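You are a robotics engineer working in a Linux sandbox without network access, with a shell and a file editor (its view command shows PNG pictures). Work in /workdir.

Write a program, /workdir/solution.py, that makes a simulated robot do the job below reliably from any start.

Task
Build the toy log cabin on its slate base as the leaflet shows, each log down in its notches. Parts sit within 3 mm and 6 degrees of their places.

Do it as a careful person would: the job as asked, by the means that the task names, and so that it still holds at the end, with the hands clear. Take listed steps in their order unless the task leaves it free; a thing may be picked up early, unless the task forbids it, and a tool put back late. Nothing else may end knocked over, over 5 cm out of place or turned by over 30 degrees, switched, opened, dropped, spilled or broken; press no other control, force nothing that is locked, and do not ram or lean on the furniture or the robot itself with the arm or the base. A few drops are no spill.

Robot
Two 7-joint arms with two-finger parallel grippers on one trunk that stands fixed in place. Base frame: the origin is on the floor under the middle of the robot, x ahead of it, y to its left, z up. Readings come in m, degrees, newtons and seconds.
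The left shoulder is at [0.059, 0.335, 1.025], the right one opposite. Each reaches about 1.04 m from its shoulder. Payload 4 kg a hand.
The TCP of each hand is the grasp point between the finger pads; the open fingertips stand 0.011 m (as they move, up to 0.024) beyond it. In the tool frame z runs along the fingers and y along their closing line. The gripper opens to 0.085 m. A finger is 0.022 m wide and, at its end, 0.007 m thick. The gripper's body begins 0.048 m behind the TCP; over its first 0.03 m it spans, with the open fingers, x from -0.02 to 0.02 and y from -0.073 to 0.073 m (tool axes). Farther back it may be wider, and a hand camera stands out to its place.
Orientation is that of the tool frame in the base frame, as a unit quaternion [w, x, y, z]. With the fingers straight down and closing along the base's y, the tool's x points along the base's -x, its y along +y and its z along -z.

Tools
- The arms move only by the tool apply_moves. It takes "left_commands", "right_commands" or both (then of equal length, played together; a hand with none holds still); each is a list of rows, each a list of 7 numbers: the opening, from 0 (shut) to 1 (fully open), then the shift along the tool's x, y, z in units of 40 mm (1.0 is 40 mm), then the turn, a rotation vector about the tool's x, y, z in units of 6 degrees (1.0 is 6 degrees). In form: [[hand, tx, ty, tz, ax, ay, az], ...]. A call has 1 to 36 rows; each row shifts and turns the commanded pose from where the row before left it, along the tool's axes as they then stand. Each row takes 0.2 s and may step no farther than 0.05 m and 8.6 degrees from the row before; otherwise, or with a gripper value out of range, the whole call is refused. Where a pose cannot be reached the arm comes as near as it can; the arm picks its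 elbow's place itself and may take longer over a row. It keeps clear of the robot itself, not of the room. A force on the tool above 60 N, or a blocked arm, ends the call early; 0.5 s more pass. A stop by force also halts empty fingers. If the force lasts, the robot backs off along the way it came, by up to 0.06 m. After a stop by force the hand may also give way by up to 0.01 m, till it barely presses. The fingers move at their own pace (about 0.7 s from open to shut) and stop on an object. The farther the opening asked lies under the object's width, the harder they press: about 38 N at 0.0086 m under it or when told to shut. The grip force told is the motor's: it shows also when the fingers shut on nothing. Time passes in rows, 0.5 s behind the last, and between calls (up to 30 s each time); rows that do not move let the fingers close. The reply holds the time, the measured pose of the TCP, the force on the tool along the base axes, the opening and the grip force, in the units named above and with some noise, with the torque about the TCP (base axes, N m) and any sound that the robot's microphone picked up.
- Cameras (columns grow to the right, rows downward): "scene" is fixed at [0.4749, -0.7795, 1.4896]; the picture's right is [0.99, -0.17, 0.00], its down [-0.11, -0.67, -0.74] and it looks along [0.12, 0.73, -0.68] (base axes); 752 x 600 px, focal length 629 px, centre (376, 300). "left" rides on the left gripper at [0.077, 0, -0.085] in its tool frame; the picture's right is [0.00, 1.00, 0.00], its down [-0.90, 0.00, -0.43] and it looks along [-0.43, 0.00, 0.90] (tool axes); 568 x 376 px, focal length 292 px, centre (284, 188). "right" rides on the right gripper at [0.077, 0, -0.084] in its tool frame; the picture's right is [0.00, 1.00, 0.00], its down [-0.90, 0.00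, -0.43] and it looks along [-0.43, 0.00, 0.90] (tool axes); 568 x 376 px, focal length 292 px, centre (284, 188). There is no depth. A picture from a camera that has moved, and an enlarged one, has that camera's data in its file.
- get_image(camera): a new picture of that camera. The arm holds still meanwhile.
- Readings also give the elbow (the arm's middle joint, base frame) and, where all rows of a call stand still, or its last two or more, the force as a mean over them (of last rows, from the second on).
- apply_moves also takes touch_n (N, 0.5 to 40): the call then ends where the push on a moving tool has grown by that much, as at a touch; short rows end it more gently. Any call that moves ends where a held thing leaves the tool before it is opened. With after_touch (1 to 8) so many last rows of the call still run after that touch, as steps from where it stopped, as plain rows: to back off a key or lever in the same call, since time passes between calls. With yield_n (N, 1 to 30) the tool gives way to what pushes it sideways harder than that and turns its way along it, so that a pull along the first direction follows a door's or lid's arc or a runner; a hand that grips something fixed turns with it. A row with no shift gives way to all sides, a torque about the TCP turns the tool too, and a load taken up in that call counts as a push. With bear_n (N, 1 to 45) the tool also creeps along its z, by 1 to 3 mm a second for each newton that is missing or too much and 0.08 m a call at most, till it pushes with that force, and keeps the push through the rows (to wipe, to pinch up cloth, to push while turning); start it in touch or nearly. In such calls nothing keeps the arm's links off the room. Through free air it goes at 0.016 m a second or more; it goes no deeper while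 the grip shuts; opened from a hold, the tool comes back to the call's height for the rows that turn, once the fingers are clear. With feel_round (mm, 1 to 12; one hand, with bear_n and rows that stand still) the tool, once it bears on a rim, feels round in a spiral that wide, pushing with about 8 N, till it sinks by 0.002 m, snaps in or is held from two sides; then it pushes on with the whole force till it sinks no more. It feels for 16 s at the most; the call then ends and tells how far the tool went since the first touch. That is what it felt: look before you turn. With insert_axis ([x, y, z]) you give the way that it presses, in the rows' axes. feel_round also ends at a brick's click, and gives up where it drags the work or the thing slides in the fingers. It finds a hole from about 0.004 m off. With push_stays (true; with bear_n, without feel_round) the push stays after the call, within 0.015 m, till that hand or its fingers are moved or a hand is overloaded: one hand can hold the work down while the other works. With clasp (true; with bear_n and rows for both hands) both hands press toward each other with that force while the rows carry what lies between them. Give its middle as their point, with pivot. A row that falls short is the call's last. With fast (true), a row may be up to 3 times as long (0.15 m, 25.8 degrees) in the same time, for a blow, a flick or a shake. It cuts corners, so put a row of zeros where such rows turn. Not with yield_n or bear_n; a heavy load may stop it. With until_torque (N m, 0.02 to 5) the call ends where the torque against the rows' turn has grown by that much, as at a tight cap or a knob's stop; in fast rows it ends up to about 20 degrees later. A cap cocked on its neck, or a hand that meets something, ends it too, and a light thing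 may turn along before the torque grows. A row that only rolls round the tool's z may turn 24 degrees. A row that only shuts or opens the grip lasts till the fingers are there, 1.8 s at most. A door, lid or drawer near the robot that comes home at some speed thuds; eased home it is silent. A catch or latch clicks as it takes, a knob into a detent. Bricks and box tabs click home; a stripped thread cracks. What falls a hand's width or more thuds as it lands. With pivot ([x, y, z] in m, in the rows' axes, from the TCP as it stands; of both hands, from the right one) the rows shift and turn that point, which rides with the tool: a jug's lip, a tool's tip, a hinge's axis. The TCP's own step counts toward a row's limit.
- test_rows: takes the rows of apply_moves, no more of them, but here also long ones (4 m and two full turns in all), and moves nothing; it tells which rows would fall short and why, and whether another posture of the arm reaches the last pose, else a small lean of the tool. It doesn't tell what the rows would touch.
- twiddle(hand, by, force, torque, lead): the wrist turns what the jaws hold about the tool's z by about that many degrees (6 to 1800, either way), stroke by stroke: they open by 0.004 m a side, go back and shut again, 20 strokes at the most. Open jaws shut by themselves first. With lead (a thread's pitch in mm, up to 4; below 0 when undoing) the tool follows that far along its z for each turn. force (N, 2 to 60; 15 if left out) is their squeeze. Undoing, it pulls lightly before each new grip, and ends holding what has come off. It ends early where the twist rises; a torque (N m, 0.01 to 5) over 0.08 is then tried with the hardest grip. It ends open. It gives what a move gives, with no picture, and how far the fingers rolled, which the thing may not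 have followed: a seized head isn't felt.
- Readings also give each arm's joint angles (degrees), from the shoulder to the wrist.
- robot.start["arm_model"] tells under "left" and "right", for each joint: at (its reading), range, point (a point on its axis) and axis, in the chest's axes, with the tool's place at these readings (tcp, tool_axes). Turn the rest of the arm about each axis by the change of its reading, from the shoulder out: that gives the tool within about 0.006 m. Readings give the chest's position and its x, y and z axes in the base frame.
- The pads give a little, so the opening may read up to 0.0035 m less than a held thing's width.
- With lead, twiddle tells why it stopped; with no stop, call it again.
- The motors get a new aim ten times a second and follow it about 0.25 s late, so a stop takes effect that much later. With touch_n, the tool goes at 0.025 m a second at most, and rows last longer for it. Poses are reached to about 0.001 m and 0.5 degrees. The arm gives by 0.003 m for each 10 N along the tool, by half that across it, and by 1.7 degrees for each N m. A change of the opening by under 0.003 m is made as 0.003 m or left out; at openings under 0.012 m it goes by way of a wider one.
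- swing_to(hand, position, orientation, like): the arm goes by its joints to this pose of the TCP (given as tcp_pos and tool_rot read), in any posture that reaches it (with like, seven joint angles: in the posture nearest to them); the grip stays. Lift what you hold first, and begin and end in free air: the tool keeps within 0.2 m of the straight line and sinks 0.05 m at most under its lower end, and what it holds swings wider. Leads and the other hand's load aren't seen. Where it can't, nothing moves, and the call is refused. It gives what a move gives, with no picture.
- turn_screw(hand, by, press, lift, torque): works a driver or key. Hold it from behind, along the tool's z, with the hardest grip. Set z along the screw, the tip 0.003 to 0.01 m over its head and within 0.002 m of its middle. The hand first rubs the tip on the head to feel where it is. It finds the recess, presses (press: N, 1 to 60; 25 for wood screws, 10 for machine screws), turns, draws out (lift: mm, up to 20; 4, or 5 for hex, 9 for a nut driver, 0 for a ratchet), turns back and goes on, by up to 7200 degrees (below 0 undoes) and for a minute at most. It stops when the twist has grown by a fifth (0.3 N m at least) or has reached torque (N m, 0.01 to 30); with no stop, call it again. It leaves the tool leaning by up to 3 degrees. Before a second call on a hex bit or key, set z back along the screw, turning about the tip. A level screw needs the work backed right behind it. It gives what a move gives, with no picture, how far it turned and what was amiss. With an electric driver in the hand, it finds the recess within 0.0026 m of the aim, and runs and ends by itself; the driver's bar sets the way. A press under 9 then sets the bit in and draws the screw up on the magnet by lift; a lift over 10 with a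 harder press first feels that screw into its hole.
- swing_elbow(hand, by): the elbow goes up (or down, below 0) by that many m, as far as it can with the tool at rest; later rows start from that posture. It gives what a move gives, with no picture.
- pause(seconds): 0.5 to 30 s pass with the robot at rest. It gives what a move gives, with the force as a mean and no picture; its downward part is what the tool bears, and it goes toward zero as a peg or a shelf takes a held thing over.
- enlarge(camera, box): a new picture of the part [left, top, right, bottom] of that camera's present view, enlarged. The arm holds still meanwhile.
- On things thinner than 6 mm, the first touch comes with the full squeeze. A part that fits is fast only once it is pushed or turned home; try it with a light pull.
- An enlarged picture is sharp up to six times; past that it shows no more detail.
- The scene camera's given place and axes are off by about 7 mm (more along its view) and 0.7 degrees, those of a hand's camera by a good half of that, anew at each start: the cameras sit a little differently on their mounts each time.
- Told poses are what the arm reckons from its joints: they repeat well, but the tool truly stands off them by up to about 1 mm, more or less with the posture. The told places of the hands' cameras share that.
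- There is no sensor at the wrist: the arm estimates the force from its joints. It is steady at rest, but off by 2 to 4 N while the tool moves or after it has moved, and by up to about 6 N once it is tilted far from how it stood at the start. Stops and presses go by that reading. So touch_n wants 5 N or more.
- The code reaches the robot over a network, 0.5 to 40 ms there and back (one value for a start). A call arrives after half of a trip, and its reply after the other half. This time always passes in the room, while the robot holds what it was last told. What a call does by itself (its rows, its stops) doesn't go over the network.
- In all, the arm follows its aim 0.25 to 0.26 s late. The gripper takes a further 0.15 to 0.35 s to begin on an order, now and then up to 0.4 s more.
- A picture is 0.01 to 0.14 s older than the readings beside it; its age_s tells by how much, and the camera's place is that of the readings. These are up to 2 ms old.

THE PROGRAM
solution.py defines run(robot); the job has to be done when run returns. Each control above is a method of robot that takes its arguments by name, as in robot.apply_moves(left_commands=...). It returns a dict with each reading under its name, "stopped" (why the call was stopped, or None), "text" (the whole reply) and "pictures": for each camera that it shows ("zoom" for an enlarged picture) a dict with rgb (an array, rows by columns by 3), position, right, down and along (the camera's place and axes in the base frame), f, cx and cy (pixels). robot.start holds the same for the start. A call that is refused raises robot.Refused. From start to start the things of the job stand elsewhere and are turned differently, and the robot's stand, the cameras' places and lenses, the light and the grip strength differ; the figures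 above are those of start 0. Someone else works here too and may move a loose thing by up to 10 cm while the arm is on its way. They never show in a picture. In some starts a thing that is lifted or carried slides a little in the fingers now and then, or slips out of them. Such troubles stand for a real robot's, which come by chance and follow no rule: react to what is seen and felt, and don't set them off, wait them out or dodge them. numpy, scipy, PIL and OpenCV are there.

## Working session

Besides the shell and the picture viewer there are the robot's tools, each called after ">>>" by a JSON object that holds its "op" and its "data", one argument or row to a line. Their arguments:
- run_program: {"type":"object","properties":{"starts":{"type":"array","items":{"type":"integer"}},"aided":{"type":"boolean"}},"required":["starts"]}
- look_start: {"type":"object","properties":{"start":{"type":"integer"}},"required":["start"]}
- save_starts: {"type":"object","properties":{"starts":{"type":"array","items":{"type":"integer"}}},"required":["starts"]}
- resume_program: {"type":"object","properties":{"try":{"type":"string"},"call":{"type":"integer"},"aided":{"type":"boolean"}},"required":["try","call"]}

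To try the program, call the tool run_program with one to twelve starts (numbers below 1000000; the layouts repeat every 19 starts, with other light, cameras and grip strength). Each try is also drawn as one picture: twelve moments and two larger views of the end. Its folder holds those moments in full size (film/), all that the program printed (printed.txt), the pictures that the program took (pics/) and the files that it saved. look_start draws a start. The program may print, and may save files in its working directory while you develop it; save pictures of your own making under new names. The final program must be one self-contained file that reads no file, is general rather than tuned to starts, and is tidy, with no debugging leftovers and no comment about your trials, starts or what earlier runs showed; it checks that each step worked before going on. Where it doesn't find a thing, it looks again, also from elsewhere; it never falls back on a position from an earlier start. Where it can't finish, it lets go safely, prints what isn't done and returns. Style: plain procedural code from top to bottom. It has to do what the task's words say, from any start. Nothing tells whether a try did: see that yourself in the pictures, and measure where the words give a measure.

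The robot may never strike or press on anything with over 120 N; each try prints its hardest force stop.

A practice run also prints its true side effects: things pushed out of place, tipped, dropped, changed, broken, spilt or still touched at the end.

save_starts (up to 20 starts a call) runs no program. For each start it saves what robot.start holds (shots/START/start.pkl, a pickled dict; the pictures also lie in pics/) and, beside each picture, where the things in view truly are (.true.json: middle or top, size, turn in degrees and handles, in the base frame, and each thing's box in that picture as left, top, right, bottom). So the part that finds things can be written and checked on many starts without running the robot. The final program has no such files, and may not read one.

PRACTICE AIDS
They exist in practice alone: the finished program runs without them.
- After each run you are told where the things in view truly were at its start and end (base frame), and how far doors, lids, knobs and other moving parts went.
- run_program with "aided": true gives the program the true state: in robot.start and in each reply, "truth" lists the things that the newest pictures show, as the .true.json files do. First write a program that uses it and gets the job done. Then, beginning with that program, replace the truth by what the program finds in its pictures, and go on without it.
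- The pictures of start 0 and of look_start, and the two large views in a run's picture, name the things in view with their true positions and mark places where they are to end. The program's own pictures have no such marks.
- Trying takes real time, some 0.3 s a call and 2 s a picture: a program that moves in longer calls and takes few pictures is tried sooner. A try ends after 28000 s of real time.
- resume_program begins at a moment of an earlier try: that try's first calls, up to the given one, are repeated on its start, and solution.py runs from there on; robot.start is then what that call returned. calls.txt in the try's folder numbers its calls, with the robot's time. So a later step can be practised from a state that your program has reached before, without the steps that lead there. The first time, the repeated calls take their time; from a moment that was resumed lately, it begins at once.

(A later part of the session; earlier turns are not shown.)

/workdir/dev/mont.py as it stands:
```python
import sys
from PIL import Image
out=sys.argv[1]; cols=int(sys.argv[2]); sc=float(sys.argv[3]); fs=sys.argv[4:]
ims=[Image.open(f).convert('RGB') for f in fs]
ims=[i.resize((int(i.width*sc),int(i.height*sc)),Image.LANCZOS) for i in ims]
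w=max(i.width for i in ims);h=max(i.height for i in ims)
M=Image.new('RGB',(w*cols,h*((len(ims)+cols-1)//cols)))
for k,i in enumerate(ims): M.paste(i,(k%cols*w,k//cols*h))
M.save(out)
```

View /workdir/dev/m.png

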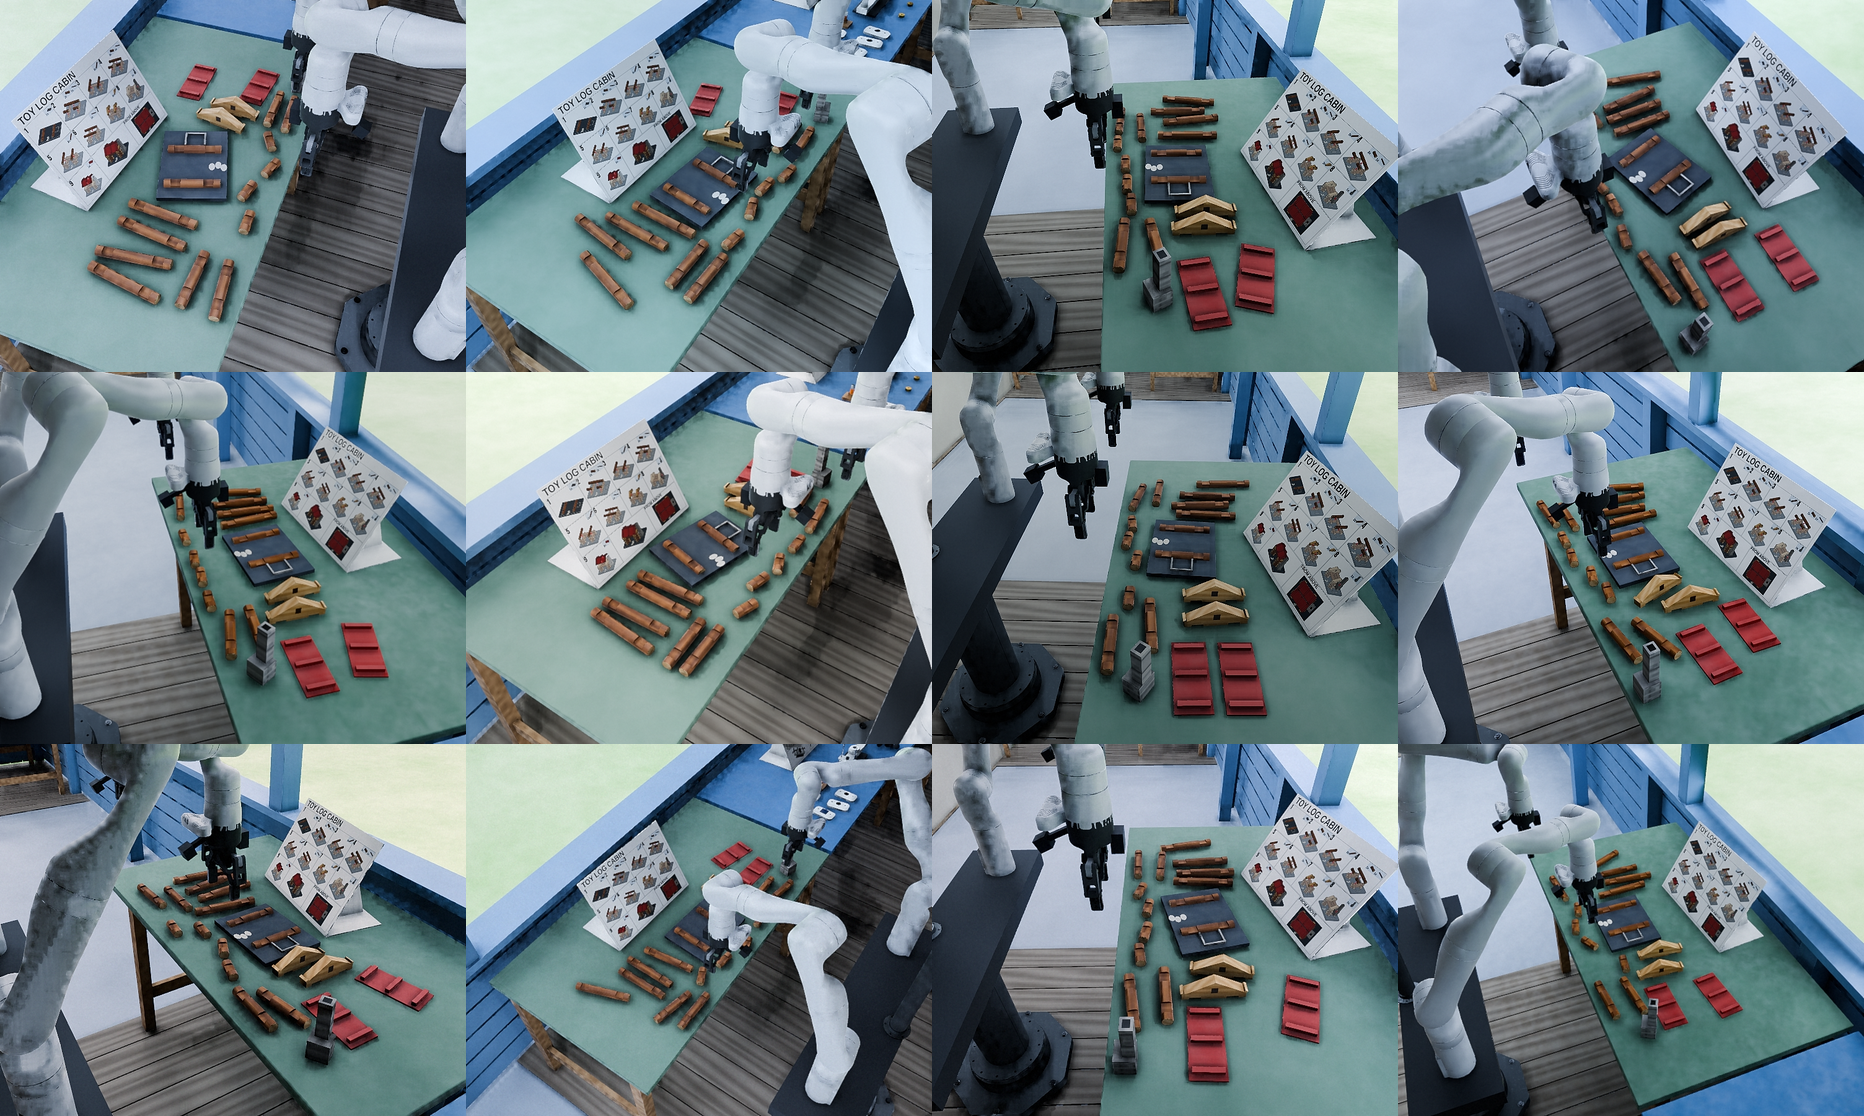

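```bash
cd /workdir; cat > dev/lib0.py <<'E'
import numpy as np, cv2, pickle
from scipy.spatial.transform import Rotation as Rot

def quat_mat(q):
    return Rot.from_quat([q[1], q[2], q[3], q[0]]).as_matrix()

def tool(yaw=0.0, pitch=0.0, roll=0.0):
    return (Rot.from_euler('z', yaw, degrees=True) * Rot.from_euler('y', -pitch, degrees=True) * Rot.from_euler('x', roll, degrees=True)).as_matrix() @ np.diag([-1.0, 1.0, -1.0])

S = {}
def pose(h):
    return np.array(S['r'][h + '_tcp_pos']), quat_mat(S['r'][h + '_tool_rot'])

def rows_to(p0, R0, p1, R1, grip, step=0.045, turn=8.0):
    rv = Rot.from_matrix(R0.T @ R1).as_rotvec()
    n = int(max(1, np.ceil(np.linalg.norm(p1 - p0) / step), np.ceil(np.degrees(np.linalg.norm(rv)) / turn)))
    rows = []
    for k in range(n):
        R = R0 @ Rot.from_rotvec(rv * k / n).as_matrix()
        rows.append([grip, *(R.T @ (p1 - p0) / n / 0.04), *(np.degrees(rv) / n / 6)])
    return [[float(v) for v in r] for r in rows]

def go(robot, h, p, R, grip=1.0, **kw):
    p0, R0 = pose(h)
    rows = rows_to(p0, R0, np.array(p, float), R, grip)
    for i in range(0, len(rows), 36):
        S['r'] = robot.apply_moves(**{h + '_commands': rows[i:i + 36]}, **kw)
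    p0, R0 = pose(h)
    print(h, 'err', np.round((p0 - p) * 1000, 1), np.round(Rot.from_matrix(R.T @ R0).as_rotvec(degrees=True), 2), S['r']['stopped'], S['r'][h + '_joint angles'], list(S['r'].get('pictures', {})))
    return S['r']
E
cat dev/lib0.py > solution.py; cat >> solution.py <<'E'

def run(robot):
    S['r'] = robot.start
    print(robot.start.get('truth'))
    r = go(robot, 'right', [0.45, -0.35, 1.1], tool())
    print(r['text'])
    r = go(robot, 'left', [0.72, 0.05, 1.02], tool(0, 40))
    r = robot.get_image(camera='left')
    print(r['text'])
    r = robot.enlarge(camera='left', box=[134, 50, 434, 300])
    print(r['text'], {k: (v if k != 'rgb' else v.shape) for k, v in r['pictures']['zoom'].items()})
    r = go(robot, 'left', [0.70, 0.05, 0.9], tool(0, -25))
    r = robot.get_image(camera='left')
    print(robot.test_rows(left_commands=[[1,0,0,0,0,0,0]]))
E
```

```text
(no output)
```

>>> {"op": "run_program", "data": {
  "starts": [0],
  "aided": true
}}

```text
start 0: the program ran to its end; ended at 7 s after 7 calls; force stops 0; side effects: none; picture: runs/003_start0/film.png
truly, at the start (base frame, m): slate base middle [0.71, 0.047, 0.754], turned -100.0 degrees; long log middle [0.753, 0.459, 0.752], turned 21.0 degrees; stub log middle [0.558, 0.169, 0.752], turned -99.0 degrees; stub log middle [0.553, 0.07, 0.752], turned -111.0 degrees; short log middle [0.552, 0.309, 0.752], turned -94.0 degrees; short log middle [0.611, 0.337, 0.752], turned -85.0 degrees; long log middle [0.745, 0.377, 0.752], turned -1.0 degrees; stub log middle [0.56, -0.013, 0.752], turned -95.0 degrees; stub log middle [0.537, -0.129, 0.752], turned -80.0 degrees; short log middle [0.543, -0.257, 0.752], turned -100.0 degrees; short log middle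 [0.612, -0.251, 0.752], turned -91.0 degrees; long log middle [0.77, 0.277, 0.752], turned 4.0 degrees; long log middle [0.765, 0.224, 0.752], turned -1.0 degrees; gable middle [0.741, -0.161, 0.768], turned 5.0 degrees; gable middle [0.789, -0.211, 0.768], turned -1.0 degrees; chimney middle [0.601, -0.396, 0.811], turned -11.0 degrees
truly, at the end (base frame, m): slate base middle [0.71, 0.047, 0.754], turned -100.0 degrees; long log middle [0.753, 0.459, 0.752], turned 21.0 degrees; stub log middle [0.558, 0.169, 0.752], turned -99.0 degrees; stub log middle [0.553, 0.07, 0.752], turned -111.0 degrees; short log middle [0.552, 0.309, 0.752], turned -94.0 degrees; short log middle [0.611, 0.337, 0.752], turned -85.0 degrees; long log middle [0.745, 0.377, 0.752], turned -1.0 degrees; stub log middle [0.56, -0.013, 0.752], turned -95.0 degrees; stub log middle [0.537, -0.129, 0.752], turned -80.0 degrees; short log middle [0.543, -0.257, 0.752], turned -100.0 degrees; short log middle [0.612, -0.251, 0.752], turned -91.0 degrees; long log middle [0.77, 0.277, 0.752], turned 4.0 degrees; long log middle [0.765, 0.224, 0.752], turned -1.0 degrees; gable middle [0.741, -0.161, 0.768], turned 5.0 degrees; gable middle [0.789, -0.211, 0.768], turned -1.0 degrees; chimney middle [0.601, -0.396, 0.811], turned -11.0 degrees
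 284.0, 'cy': 207.6, 'age_s': 0.046, 'rgb': (376, 568, 3)}
left err [ 7.4  0.1 47.8] [  0.23 -26.72   0.05] None [22.7, 70.6, -30.9, 4.0, 30.8, 104.4, 155.3] []
{'stopped': None, 'text': 'every row is in reach', 'every row is in reach': '', 'truth': [{'name': 'slate base', 'centre': [0.71, 0.047, 0.754], 'size': [0.26, 0.19, 0.028], 'yaw': -100.0, 'tilt': 0, 'foot_top_z': [0.74, 0.768]}, {'name': 'long log', 'centre': [0.753, 0.459, 0.752], 'size': [0.194, 0.027, 0.024], 'yaw': 21.0, 'tilt': 0, 'foot_top_z': [0.74, 0.764]}, {'name': 'stub log', 'centre': [0.558, 0.169, 0.752], 'size': [0.064, 0.027, 0.024], 'yaw': -99.0, 'tilt': 0, 'foot_top_z': [0.74, 0.764]}, {'name': 'stub log', 'centre': [0.553, 0.07, 0.752], 'size': [0.064, 0.027, 0.024], 'yaw': -111.0, 'tilt': 0, 'foot_top_z': [0.74, 0.764]}, {'name': 'short log', 'centre': [0.552, 0.309, 0.752], 'size': [0.154, 0.027, 0.024], 'yaw': -94.0, 'tilt': 0, 'foot_top_z': [0.74, 0.764]}, {'name': 'short log', 'centre': [0.611, 0.337, 0.752], 'size': [0.154, 0.027, 0.024], 'yaw': -85.0, 'tilt': 0, 'foot_top_z': [0.74, 0.764]}, {'name': 'long log', 'centre': [0.745, 0.377, 0.752], 'size': [0.194, 0.027, 0.024], 'yaw': -1.0, 'tilt': 0, 'foot_top_z': [0.74, 0.764]}, {'name': 'stub log', 'centre': [0.56, -0.013, 0.752], 'size': [0.064, 0.027, 0.024], 'yaw': -95.0, 'tilt': 0, 'foot_top_z': [0.74, 0.764]}, {'name': 'stub log', 'centre': [0.537, -0.129, 0.752], 'size': [0.064, 0.027, 0.024], 'yaw': -80.0, 'tilt': 0, 'foot_top_z': [0.74, 0.764]}, {'name': 'short log', 'centre': [0.543, -0.257, 0.752], 'size': [0.154, 0.027, 0.024], 'yaw': -100.0, 'tilt': 0, 'foot_top_z': [0.74, 0.764]}, {'name': 'short log', 'centre': [0.612, -0.251, 0.752], 'size': [0.154, 0.027, 0.024], 'yaw': -91.0, 'tilt': 0, 'foot_top_z': [0.74, 0.764]}, {'name':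 'long log', 'centre': [0.77, 0.277, 0.752], 'size': [0.194, 0.027, 0.024], 'yaw': 4.0, 'tilt': 0, 'foot_top_z': [0.74, 0.764]}, {'name': 'long log', 'centre': [0.765, 0.224, 0.752], 'size': [0.194, 0.027, 0.024], 'yaw': -1.0, 'tilt': 0, 'foot_top_z': [0.74, 0.764]}, {'name': 'gable', 'centre': [0.741, -0.161, 0.768], 'size': [0.16, 0.026, 0.057], 'yaw': 5.0, 'tilt': 0, 'foot_top_z': [0.74, 0.797]}, {'name': 'gable', 'centre': [0.789, -0.211, 0.768], 'size': [0.16, 0.026, 0.057], 'yaw': -1.0, 'tilt': 0, 'foot_top_z': [0.74, 0.797]}, {'name': 'chimney', 'centre': [0.601, -0.396, 0.811], 'size': [0.045, 0.05, 0.142], 'yaw': -11.0, 'tilt': 0, 'foot_top_z': [0.74, 0.882]}], 'pictures': {}}
```

```bash
cd /workdir; ls runs/003_start0 runs/003_start0/*/; cut -c1-400 runs/003_start0/printed.txt; cat runs/003_start0/calls.txt | cut -c1-200
```

```text
runs/003_start0:
calls.txt
film
film.png
pics
printed.txt
solution.py

runs/003_start0/film/:
00_0s.png
01_0s.png
02_0s.png
03_7s.png
04_7s.png
05_7s.png
06_7s.png
07_7s.png
08_7s.png
09_7s.png
10_7s.png
11_7s.png

runs/003_start0/pics/:
000_left.json
000_left.png
000_right.json
000_right.png
000_scene.json
000_scene.png
003_left.json
003_left.png
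004_zoom.json
004_zoom.png
007_left.json
007_left.png
[{'name': 'slate base', 'centre': [0.71, 0.047, 0.754], 'size': [0.26, 0.19, 0.028], 'yaw': -100.0, 'tilt': 0, 'foot_top_z': [0.74, 0.768]}, {'name': 'long log', 'centre': [0.753, 0.459, 0.752], 'size': [0.194, 0.027, 0.024], 'yaw': 21.0, 'tilt': 0, 'foot_top_z': [0.74, 0.764]}, {'name': 'stub log', 'centre': [0.558, 0.169, 0.752], 'size': [0.064, 0.027, 0.024], 'yaw': -99.0, 'tilt': 0, 'foot_top_
right err [ 0.4  1.  -0.1] [0.11 0.   0.  ] None [-29.4, 13.4, -34.3, 83.7, 7.6, 85.2, 175.2] []
t: 2.6
left_tcp_pos: [0.4237, 0.1784, 1.0777]
left_tool_rot: [0.0, 0.0, 1.0, 0.0]
left_contact_force: [1.0, -0.4, -0.1]
left_torque: [0.03, 0.19, -0.06]
left_gripper_width: 0.0851
left_grip_force: 0.2
left_joint angles: [-7.1, 15.1, -38.9, 86.7, 9.5, 81.6, 147.8]
left_elbow: [0.1639, 0.35, 1.4319]
right_tcp_pos: [0.4504, -0.349, 1.0999]
right_tool_rot: [0.0, 0.0, 1.0, -0.001]
right_contact_force: [-1.5, -0.7, -0.6]
right_torque: [0.19, -0.04, 0.02]
right_gripper_width: 0.0851
right_grip_force: 0.0
right_joint angles: [-29.4, 13.4, -34.3, 83.7, 7.6, 85.2, 175.2]
right_elbow: [0.1389, -0.382, 1.435]
right joints allow a turn about the tool's z of: [360.0, 0.0]
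chest position: [0.0001, -0.0002, 1.0248]
chest axes: [[1.0, 0.0, 0.0], [0.0, 1.0, 0.0], [0.0, 0.0, 1.0]]
left err [0.  0.4 0.2] [0.04 0.38 0.11] None [19.0, 37.8, -22.2, 73.7, 50.6, 45.7, 118.4] []
taken
1.50 times; it has an f, cx and cy of its own {'position': array([0.6072, 0.0496, 1.0339]), 'right': array([2.0e-04, 1.0e+00, 3.3e-03]), 'down': array([ 0.4211, -0.0031,  0.907 ]), 'along': array([ 0.907 ,  0.0013, -0.4211]), 'f': 438.7, 'cx': 284.0, 'cy': 207.6, 'age_s': 0.046, 'rgb': (376, 568, 3)}
left err [ 7.4  0.1 47.8] [  0.23 -26.72   0.05] None [22.7, 70.6, -30.9, 4.0, 30.8, 104.4, 155.3] []
{'stopped': None, 'text': 'every row is in reach', 'every row is in reach': '', 'truth': [{'name': 'slate base', 'centre': [0.71, 0.047, 0.754], 'size': [0.26, 0.19, 0.028], 'yaw': -100.0, 'tilt': 0, 'foot_top_z': [0.74, 0.768]}, {'name': 'long log', 'centre': [0.753, 0.459, 0.752], 'size': [0.194, 0.027, 0.024], 'yaw': 21.0, 'tilt': 0, 'foot_top_z': [0.74, 0.764]}, {'name': 'stub log', 'centre': 
1 2.6 s apply_moves
2 4.8 s apply_moves
3 4.8 s get_image
4 4.8 s enlarge
5 7.0 s apply_moves
6 7.0 s get_image
7 7.1 s test_rows
```

View /workdir/runs/003_start0/film.png

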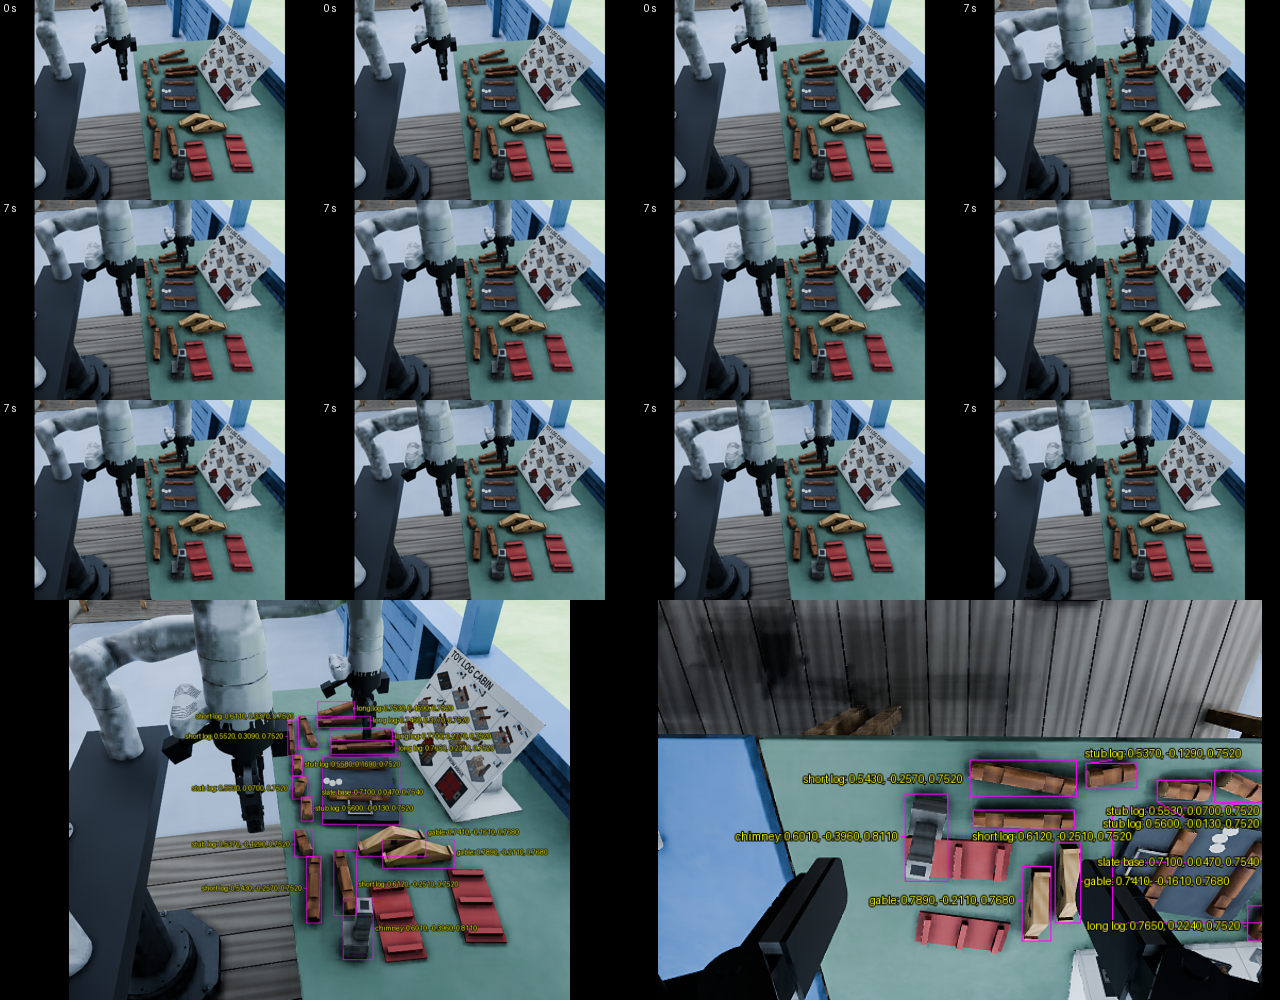

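```bash
cd /workdir; python3 -c "
from PIL import Image
a=Image.open('runs/003_start0/pics/003_left.png').rotate(180);b=Image.open('runs/003_start0/pics/004_zoom.png').rotate(180);c=Image.open('runs/003_start0/pics/007_left.png')
M=Image.new('RGB',(568*2,376*2));M.paste(a,(0,0));M.paste(b,(568,0));M.paste(c,(0,376));M.resize((1704,1128),Image.LANCZOS).save('dev/m.png')"
```

```text
(no output)
```

View /workdir/dev/m.png

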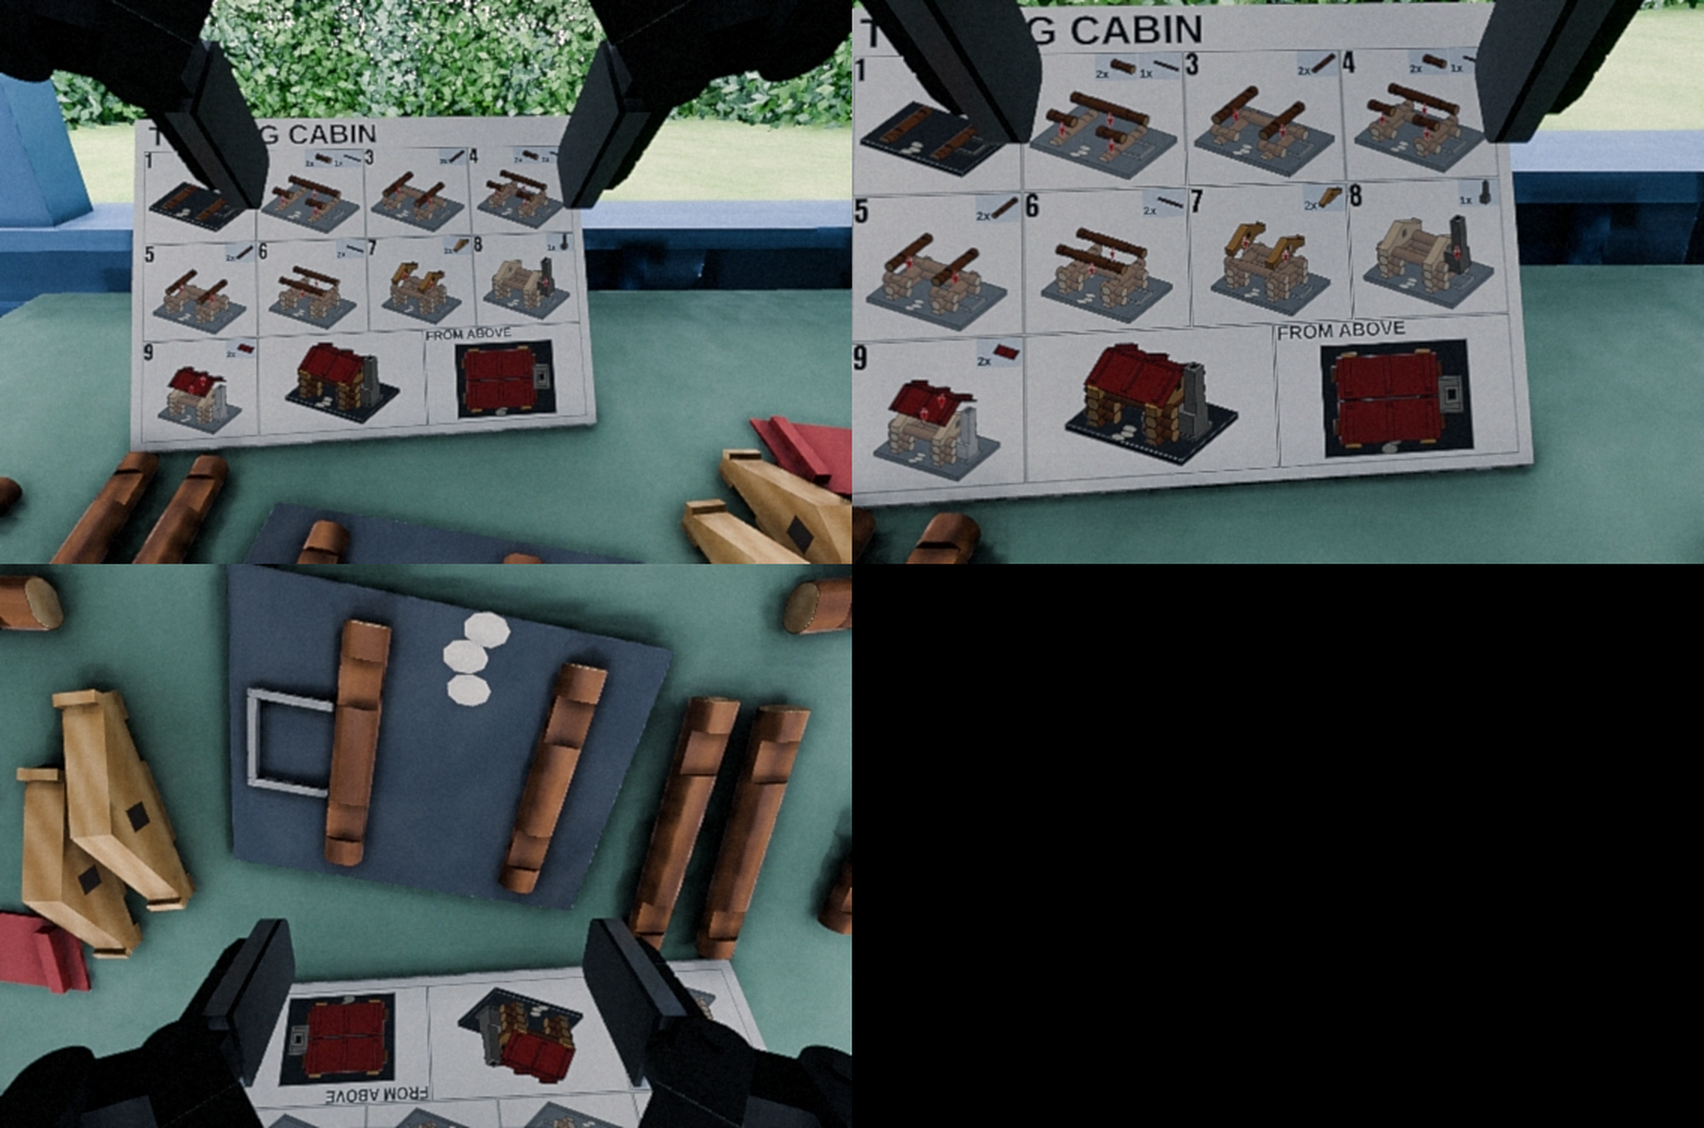

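```bash
cd /workdir; cat dev/lib0.py > solution.py; cat >> solution.py <<'E'

def proj(pic, P):
    d = np.array(P) - pic['position']
    z = d @ pic['along']
    return pic['cx'] + pic['f'] * (d @ pic['right']) / z, pic['cy'] + pic['f'] * (d @ pic['down']) / z, z

def zoom(robot, cam, pic, P, half):
    u, v, z = proj(pic, P)
    H, W = pic['rgb'].shape[:2]
    w = half * pic['f'] / z; h = w * H / W
    box = [int(max(0, u - w)), int(max(0, v - h)), int(min(W, u + w)), int(min(H, v + h))]
    try:
        r = robot.enlarge(camera=cam, box=box)
        print(box, r['text'])
    except robot.Refused as e:
        print('refused', e)

def run(robot):
    S['r'] = robot.start
    r = go(robot, 'right', [0.45, -0.35, 1.1], tool())
    r = go(robot, 'left', [0.72, 0.05, 1.04], tool(0, 45))
    r = robot.get_image(camera='left')
    # the panels
    for v in (150, 215, 275):
        for u in (230, 300, 370, 440):
            robot.enlarge(camera='left', box=[u - 48, v - 32, u + 48, v + 32])
    r = go(robot, 'left', [0.68, 0.05, 0.86], tool(0, 25))
    pic = robot.get_image(camera='left')['pictures']['left']
    for P in [(0.70, -0.04, 0.755), (0.66, 0.0, 0.755), (0.66, 0.12, 0.755), (0.76, 0.10, 0.755), (0.76, -0.02, 0.755)]:
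        zoom(robot, 'left', pic, P, 0.06)
    pic = robot.get_image(camera='scene')['pictures']['scene']
    for P, h in [((0.741, -0.18, 0.768), 0.13), ((0.601, -0.396, 0.811), 0.12), ((0.66, -0.40, 0.745), 0.12), ((0.82, -0.37, 0.745), 0.12), ((0.71, 0.047, 0.754), 0.15), ((0.58, -0.257, 0.752), 0.11), ((0.55, -0.1, 0.752), 0.08)]:
        zoom(robot, 'scene', pic, P, h)
E
```

```text
(no output)
```

>>> {"op": "run_program", "data": {
  "starts": [0]
}}

```text
start 0: the program ran to its end; ended at 7 s after 30 calls; force stops 0; side effects: none; picture: runs/004_start0/film.png
truly, at the start (base frame, m): slate base middle [0.71, 0.047, 0.754], turned -100.0 degrees; long log middle [0.753, 0.459, 0.752], turned 21.0 degrees; stub log middle [0.558, 0.169, 0.752], turned -99.0 degrees; stub log middle [0.553, 0.07, 0.752], turned -111.0 degrees; short log middle [0.552, 0.309, 0.752], turned -94.0 degrees; short log middle [0.611, 0.337, 0.752], turned -85.0 degrees; long log middle [0.745, 0.377, 0.752], turned -1.0 degrees; stub log middle [0.56, -0.013, 0.752], turned -95.0 degrees; stub log middle [0.537, -0.129, 0.752], turned -80.0 degrees; short log middle [0.543, -0.257, 0.752], turned -100.0 degrees; short log middle [0.612, -0.251, 0.752], turned -91.0 degrees; long log middle [0.77, 0.277, 0.752], turned 4.0 degrees; long log middle [0.765, 0.224, 0.752], turned -1.0 degrees; gable middle [0.741, -0.161, 0.768], turned 5.0 degrees; gable middle [0.789, -0.211, 0.768], turned -1.0 degrees; chimney middle [0.601, -0.396, 0.811], turned -11.0 degrees
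truly, at the end (base frame, m): slate base middle [0.71, 0.047, 0.754], turned -100.0 degrees; long log middle [0.753, 0.459, 0.752], turned 21.0 degrees; stub log middle [0.558, 0.169, 0.752], turned -99.0 degrees; stub log middle [0.553, 0.07, 0.752], turned -111.0 degrees; short log middle [0.552, 0.309, 0.752], turned -94.0 degrees; short log middle [0.611, 0.337, 0.752], turned -85.0 degrees; long log middle [0.745, 0.377, 0.752], turned -1.0 degrees; stub log middle [0.56, -0.013, 0.752], turned -95.0 degrees; stub log middle [0.537, -0.129, 0.752], turned -80.0 degrees; short log middle [0.543, -0.257, 0.752], turned -100.0 degrees; short log middle [0.612, -0.251, 0.752], turned -91.0 degrees; long log middle [0.77, 0.277, 0.752], turned 4.0 degrees; long log middle [0.765, 0.224, 0.752], turned -1.0 degrees; gable middle [0.741, -0.161, 0.768], turned 5.0 degrees; gable middle [0.789, -0.211, 0.768], turned -1.0 degrees; chimney middle [0.601, -0.396, 0.811], turned -11.0 degrees
right err [ 0.   0.9 -0.5] [0.11 0.   0.  ] None [-29.3, 13.3, -34.1, 83.9, 7.5, 85.1, 175.3] []
left err [ 0.3 -0.2  0.7] [ 0.11  0.33 -0.04] None [20.7, 35.1, -20.0, 77.5, 56.2, 42.1, 111.9] []
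left err [ 0.4 -0.1 -0.6] [ 0.09 -0.41 -0.14] None [16.7, 48.9, -24.5, 77.7, 48.3, 42.7, 117.3] []
[52, 73, 237, 195] 3.07 times; it has an f, cx and cy of its own
[81, 4, 302, 150] 2.57 times; it has an f, cx and cy of its own
[302, 4, 524, 151] 2.56 times; it has an f, cx and cy of its own
[271, 143, 420, 241] 3.81 times; it has an f, cx and cy of its own
[123, 142, 271, 241] 3.80 times; it has an f, cx and cy of its own
[397, 297, 568, 433] 4.40 times; it has an f, cx and cy of its own
[326, 410, 526, 570] 3.75 times; it has an f, cx and cy of its own
[375, 438, 563, 588] 4.00 times; it has an f, cx and cy of its own
[489, 403, 668, 546] 4.20 times; it has an f, cx and cy of its own
[345, 211, 512, 345] 4.48 times; it has an f, cx and cy of its own
[310, 365, 465, 489] 4.84 times; it has an f, cx and cy of its own
[301, 309, 402, 390] 7.41 times; it has an f, cx and cy of its own
```

```bash
cd /workdir; ls runs/004_start0/pics/*.png | xargs -n1 basename | tr '\n' ' '; python3 - <<'E'
from PIL import Image
import glob
fs=sorted(glob.glob('runs/004_start0/pics/*zoom.png'))
M=Image.new('RGB',(568*4,376*3))
for k,f in enumerate(fs[:12]):
    M.paste(Image.open(f),(k%4*568,k//4*376))
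M.rotate(180).point(lambda v:255*(v/255)**0.7).save('dev/m.png')
E
python3 dev/mont.py dev/m2.png 3 1 $(ls runs/004_start0/pics/*zoom.png | tail -7);python3 dev/mont.py dev/m3.png 3 1 $(ls runs/004_start0/pics/*zoom.png | tail -12|head -5)
```

```text
000_left.png 000_right.png 000_scene.png 003_left.png 004_zoom.png 005_zoom.png 006_zoom.png 007_zoom.png 008_zoom.png 009_zoom.png 011_zoom.png 012_zoom.png 013_zoom.png 014_zoom.png 015_zoom.png 016_zoom.png 018_left.png 019_zoom.png 020_zoom.png 021_zoom.png 022_zoom.png 023_zoom.png 024_scene.png 025_zoom.png 026_zoom.png 027_zoom.png 028_zoom.png 029_zoom.png 030_zoom.png 031_zoom.png 
```

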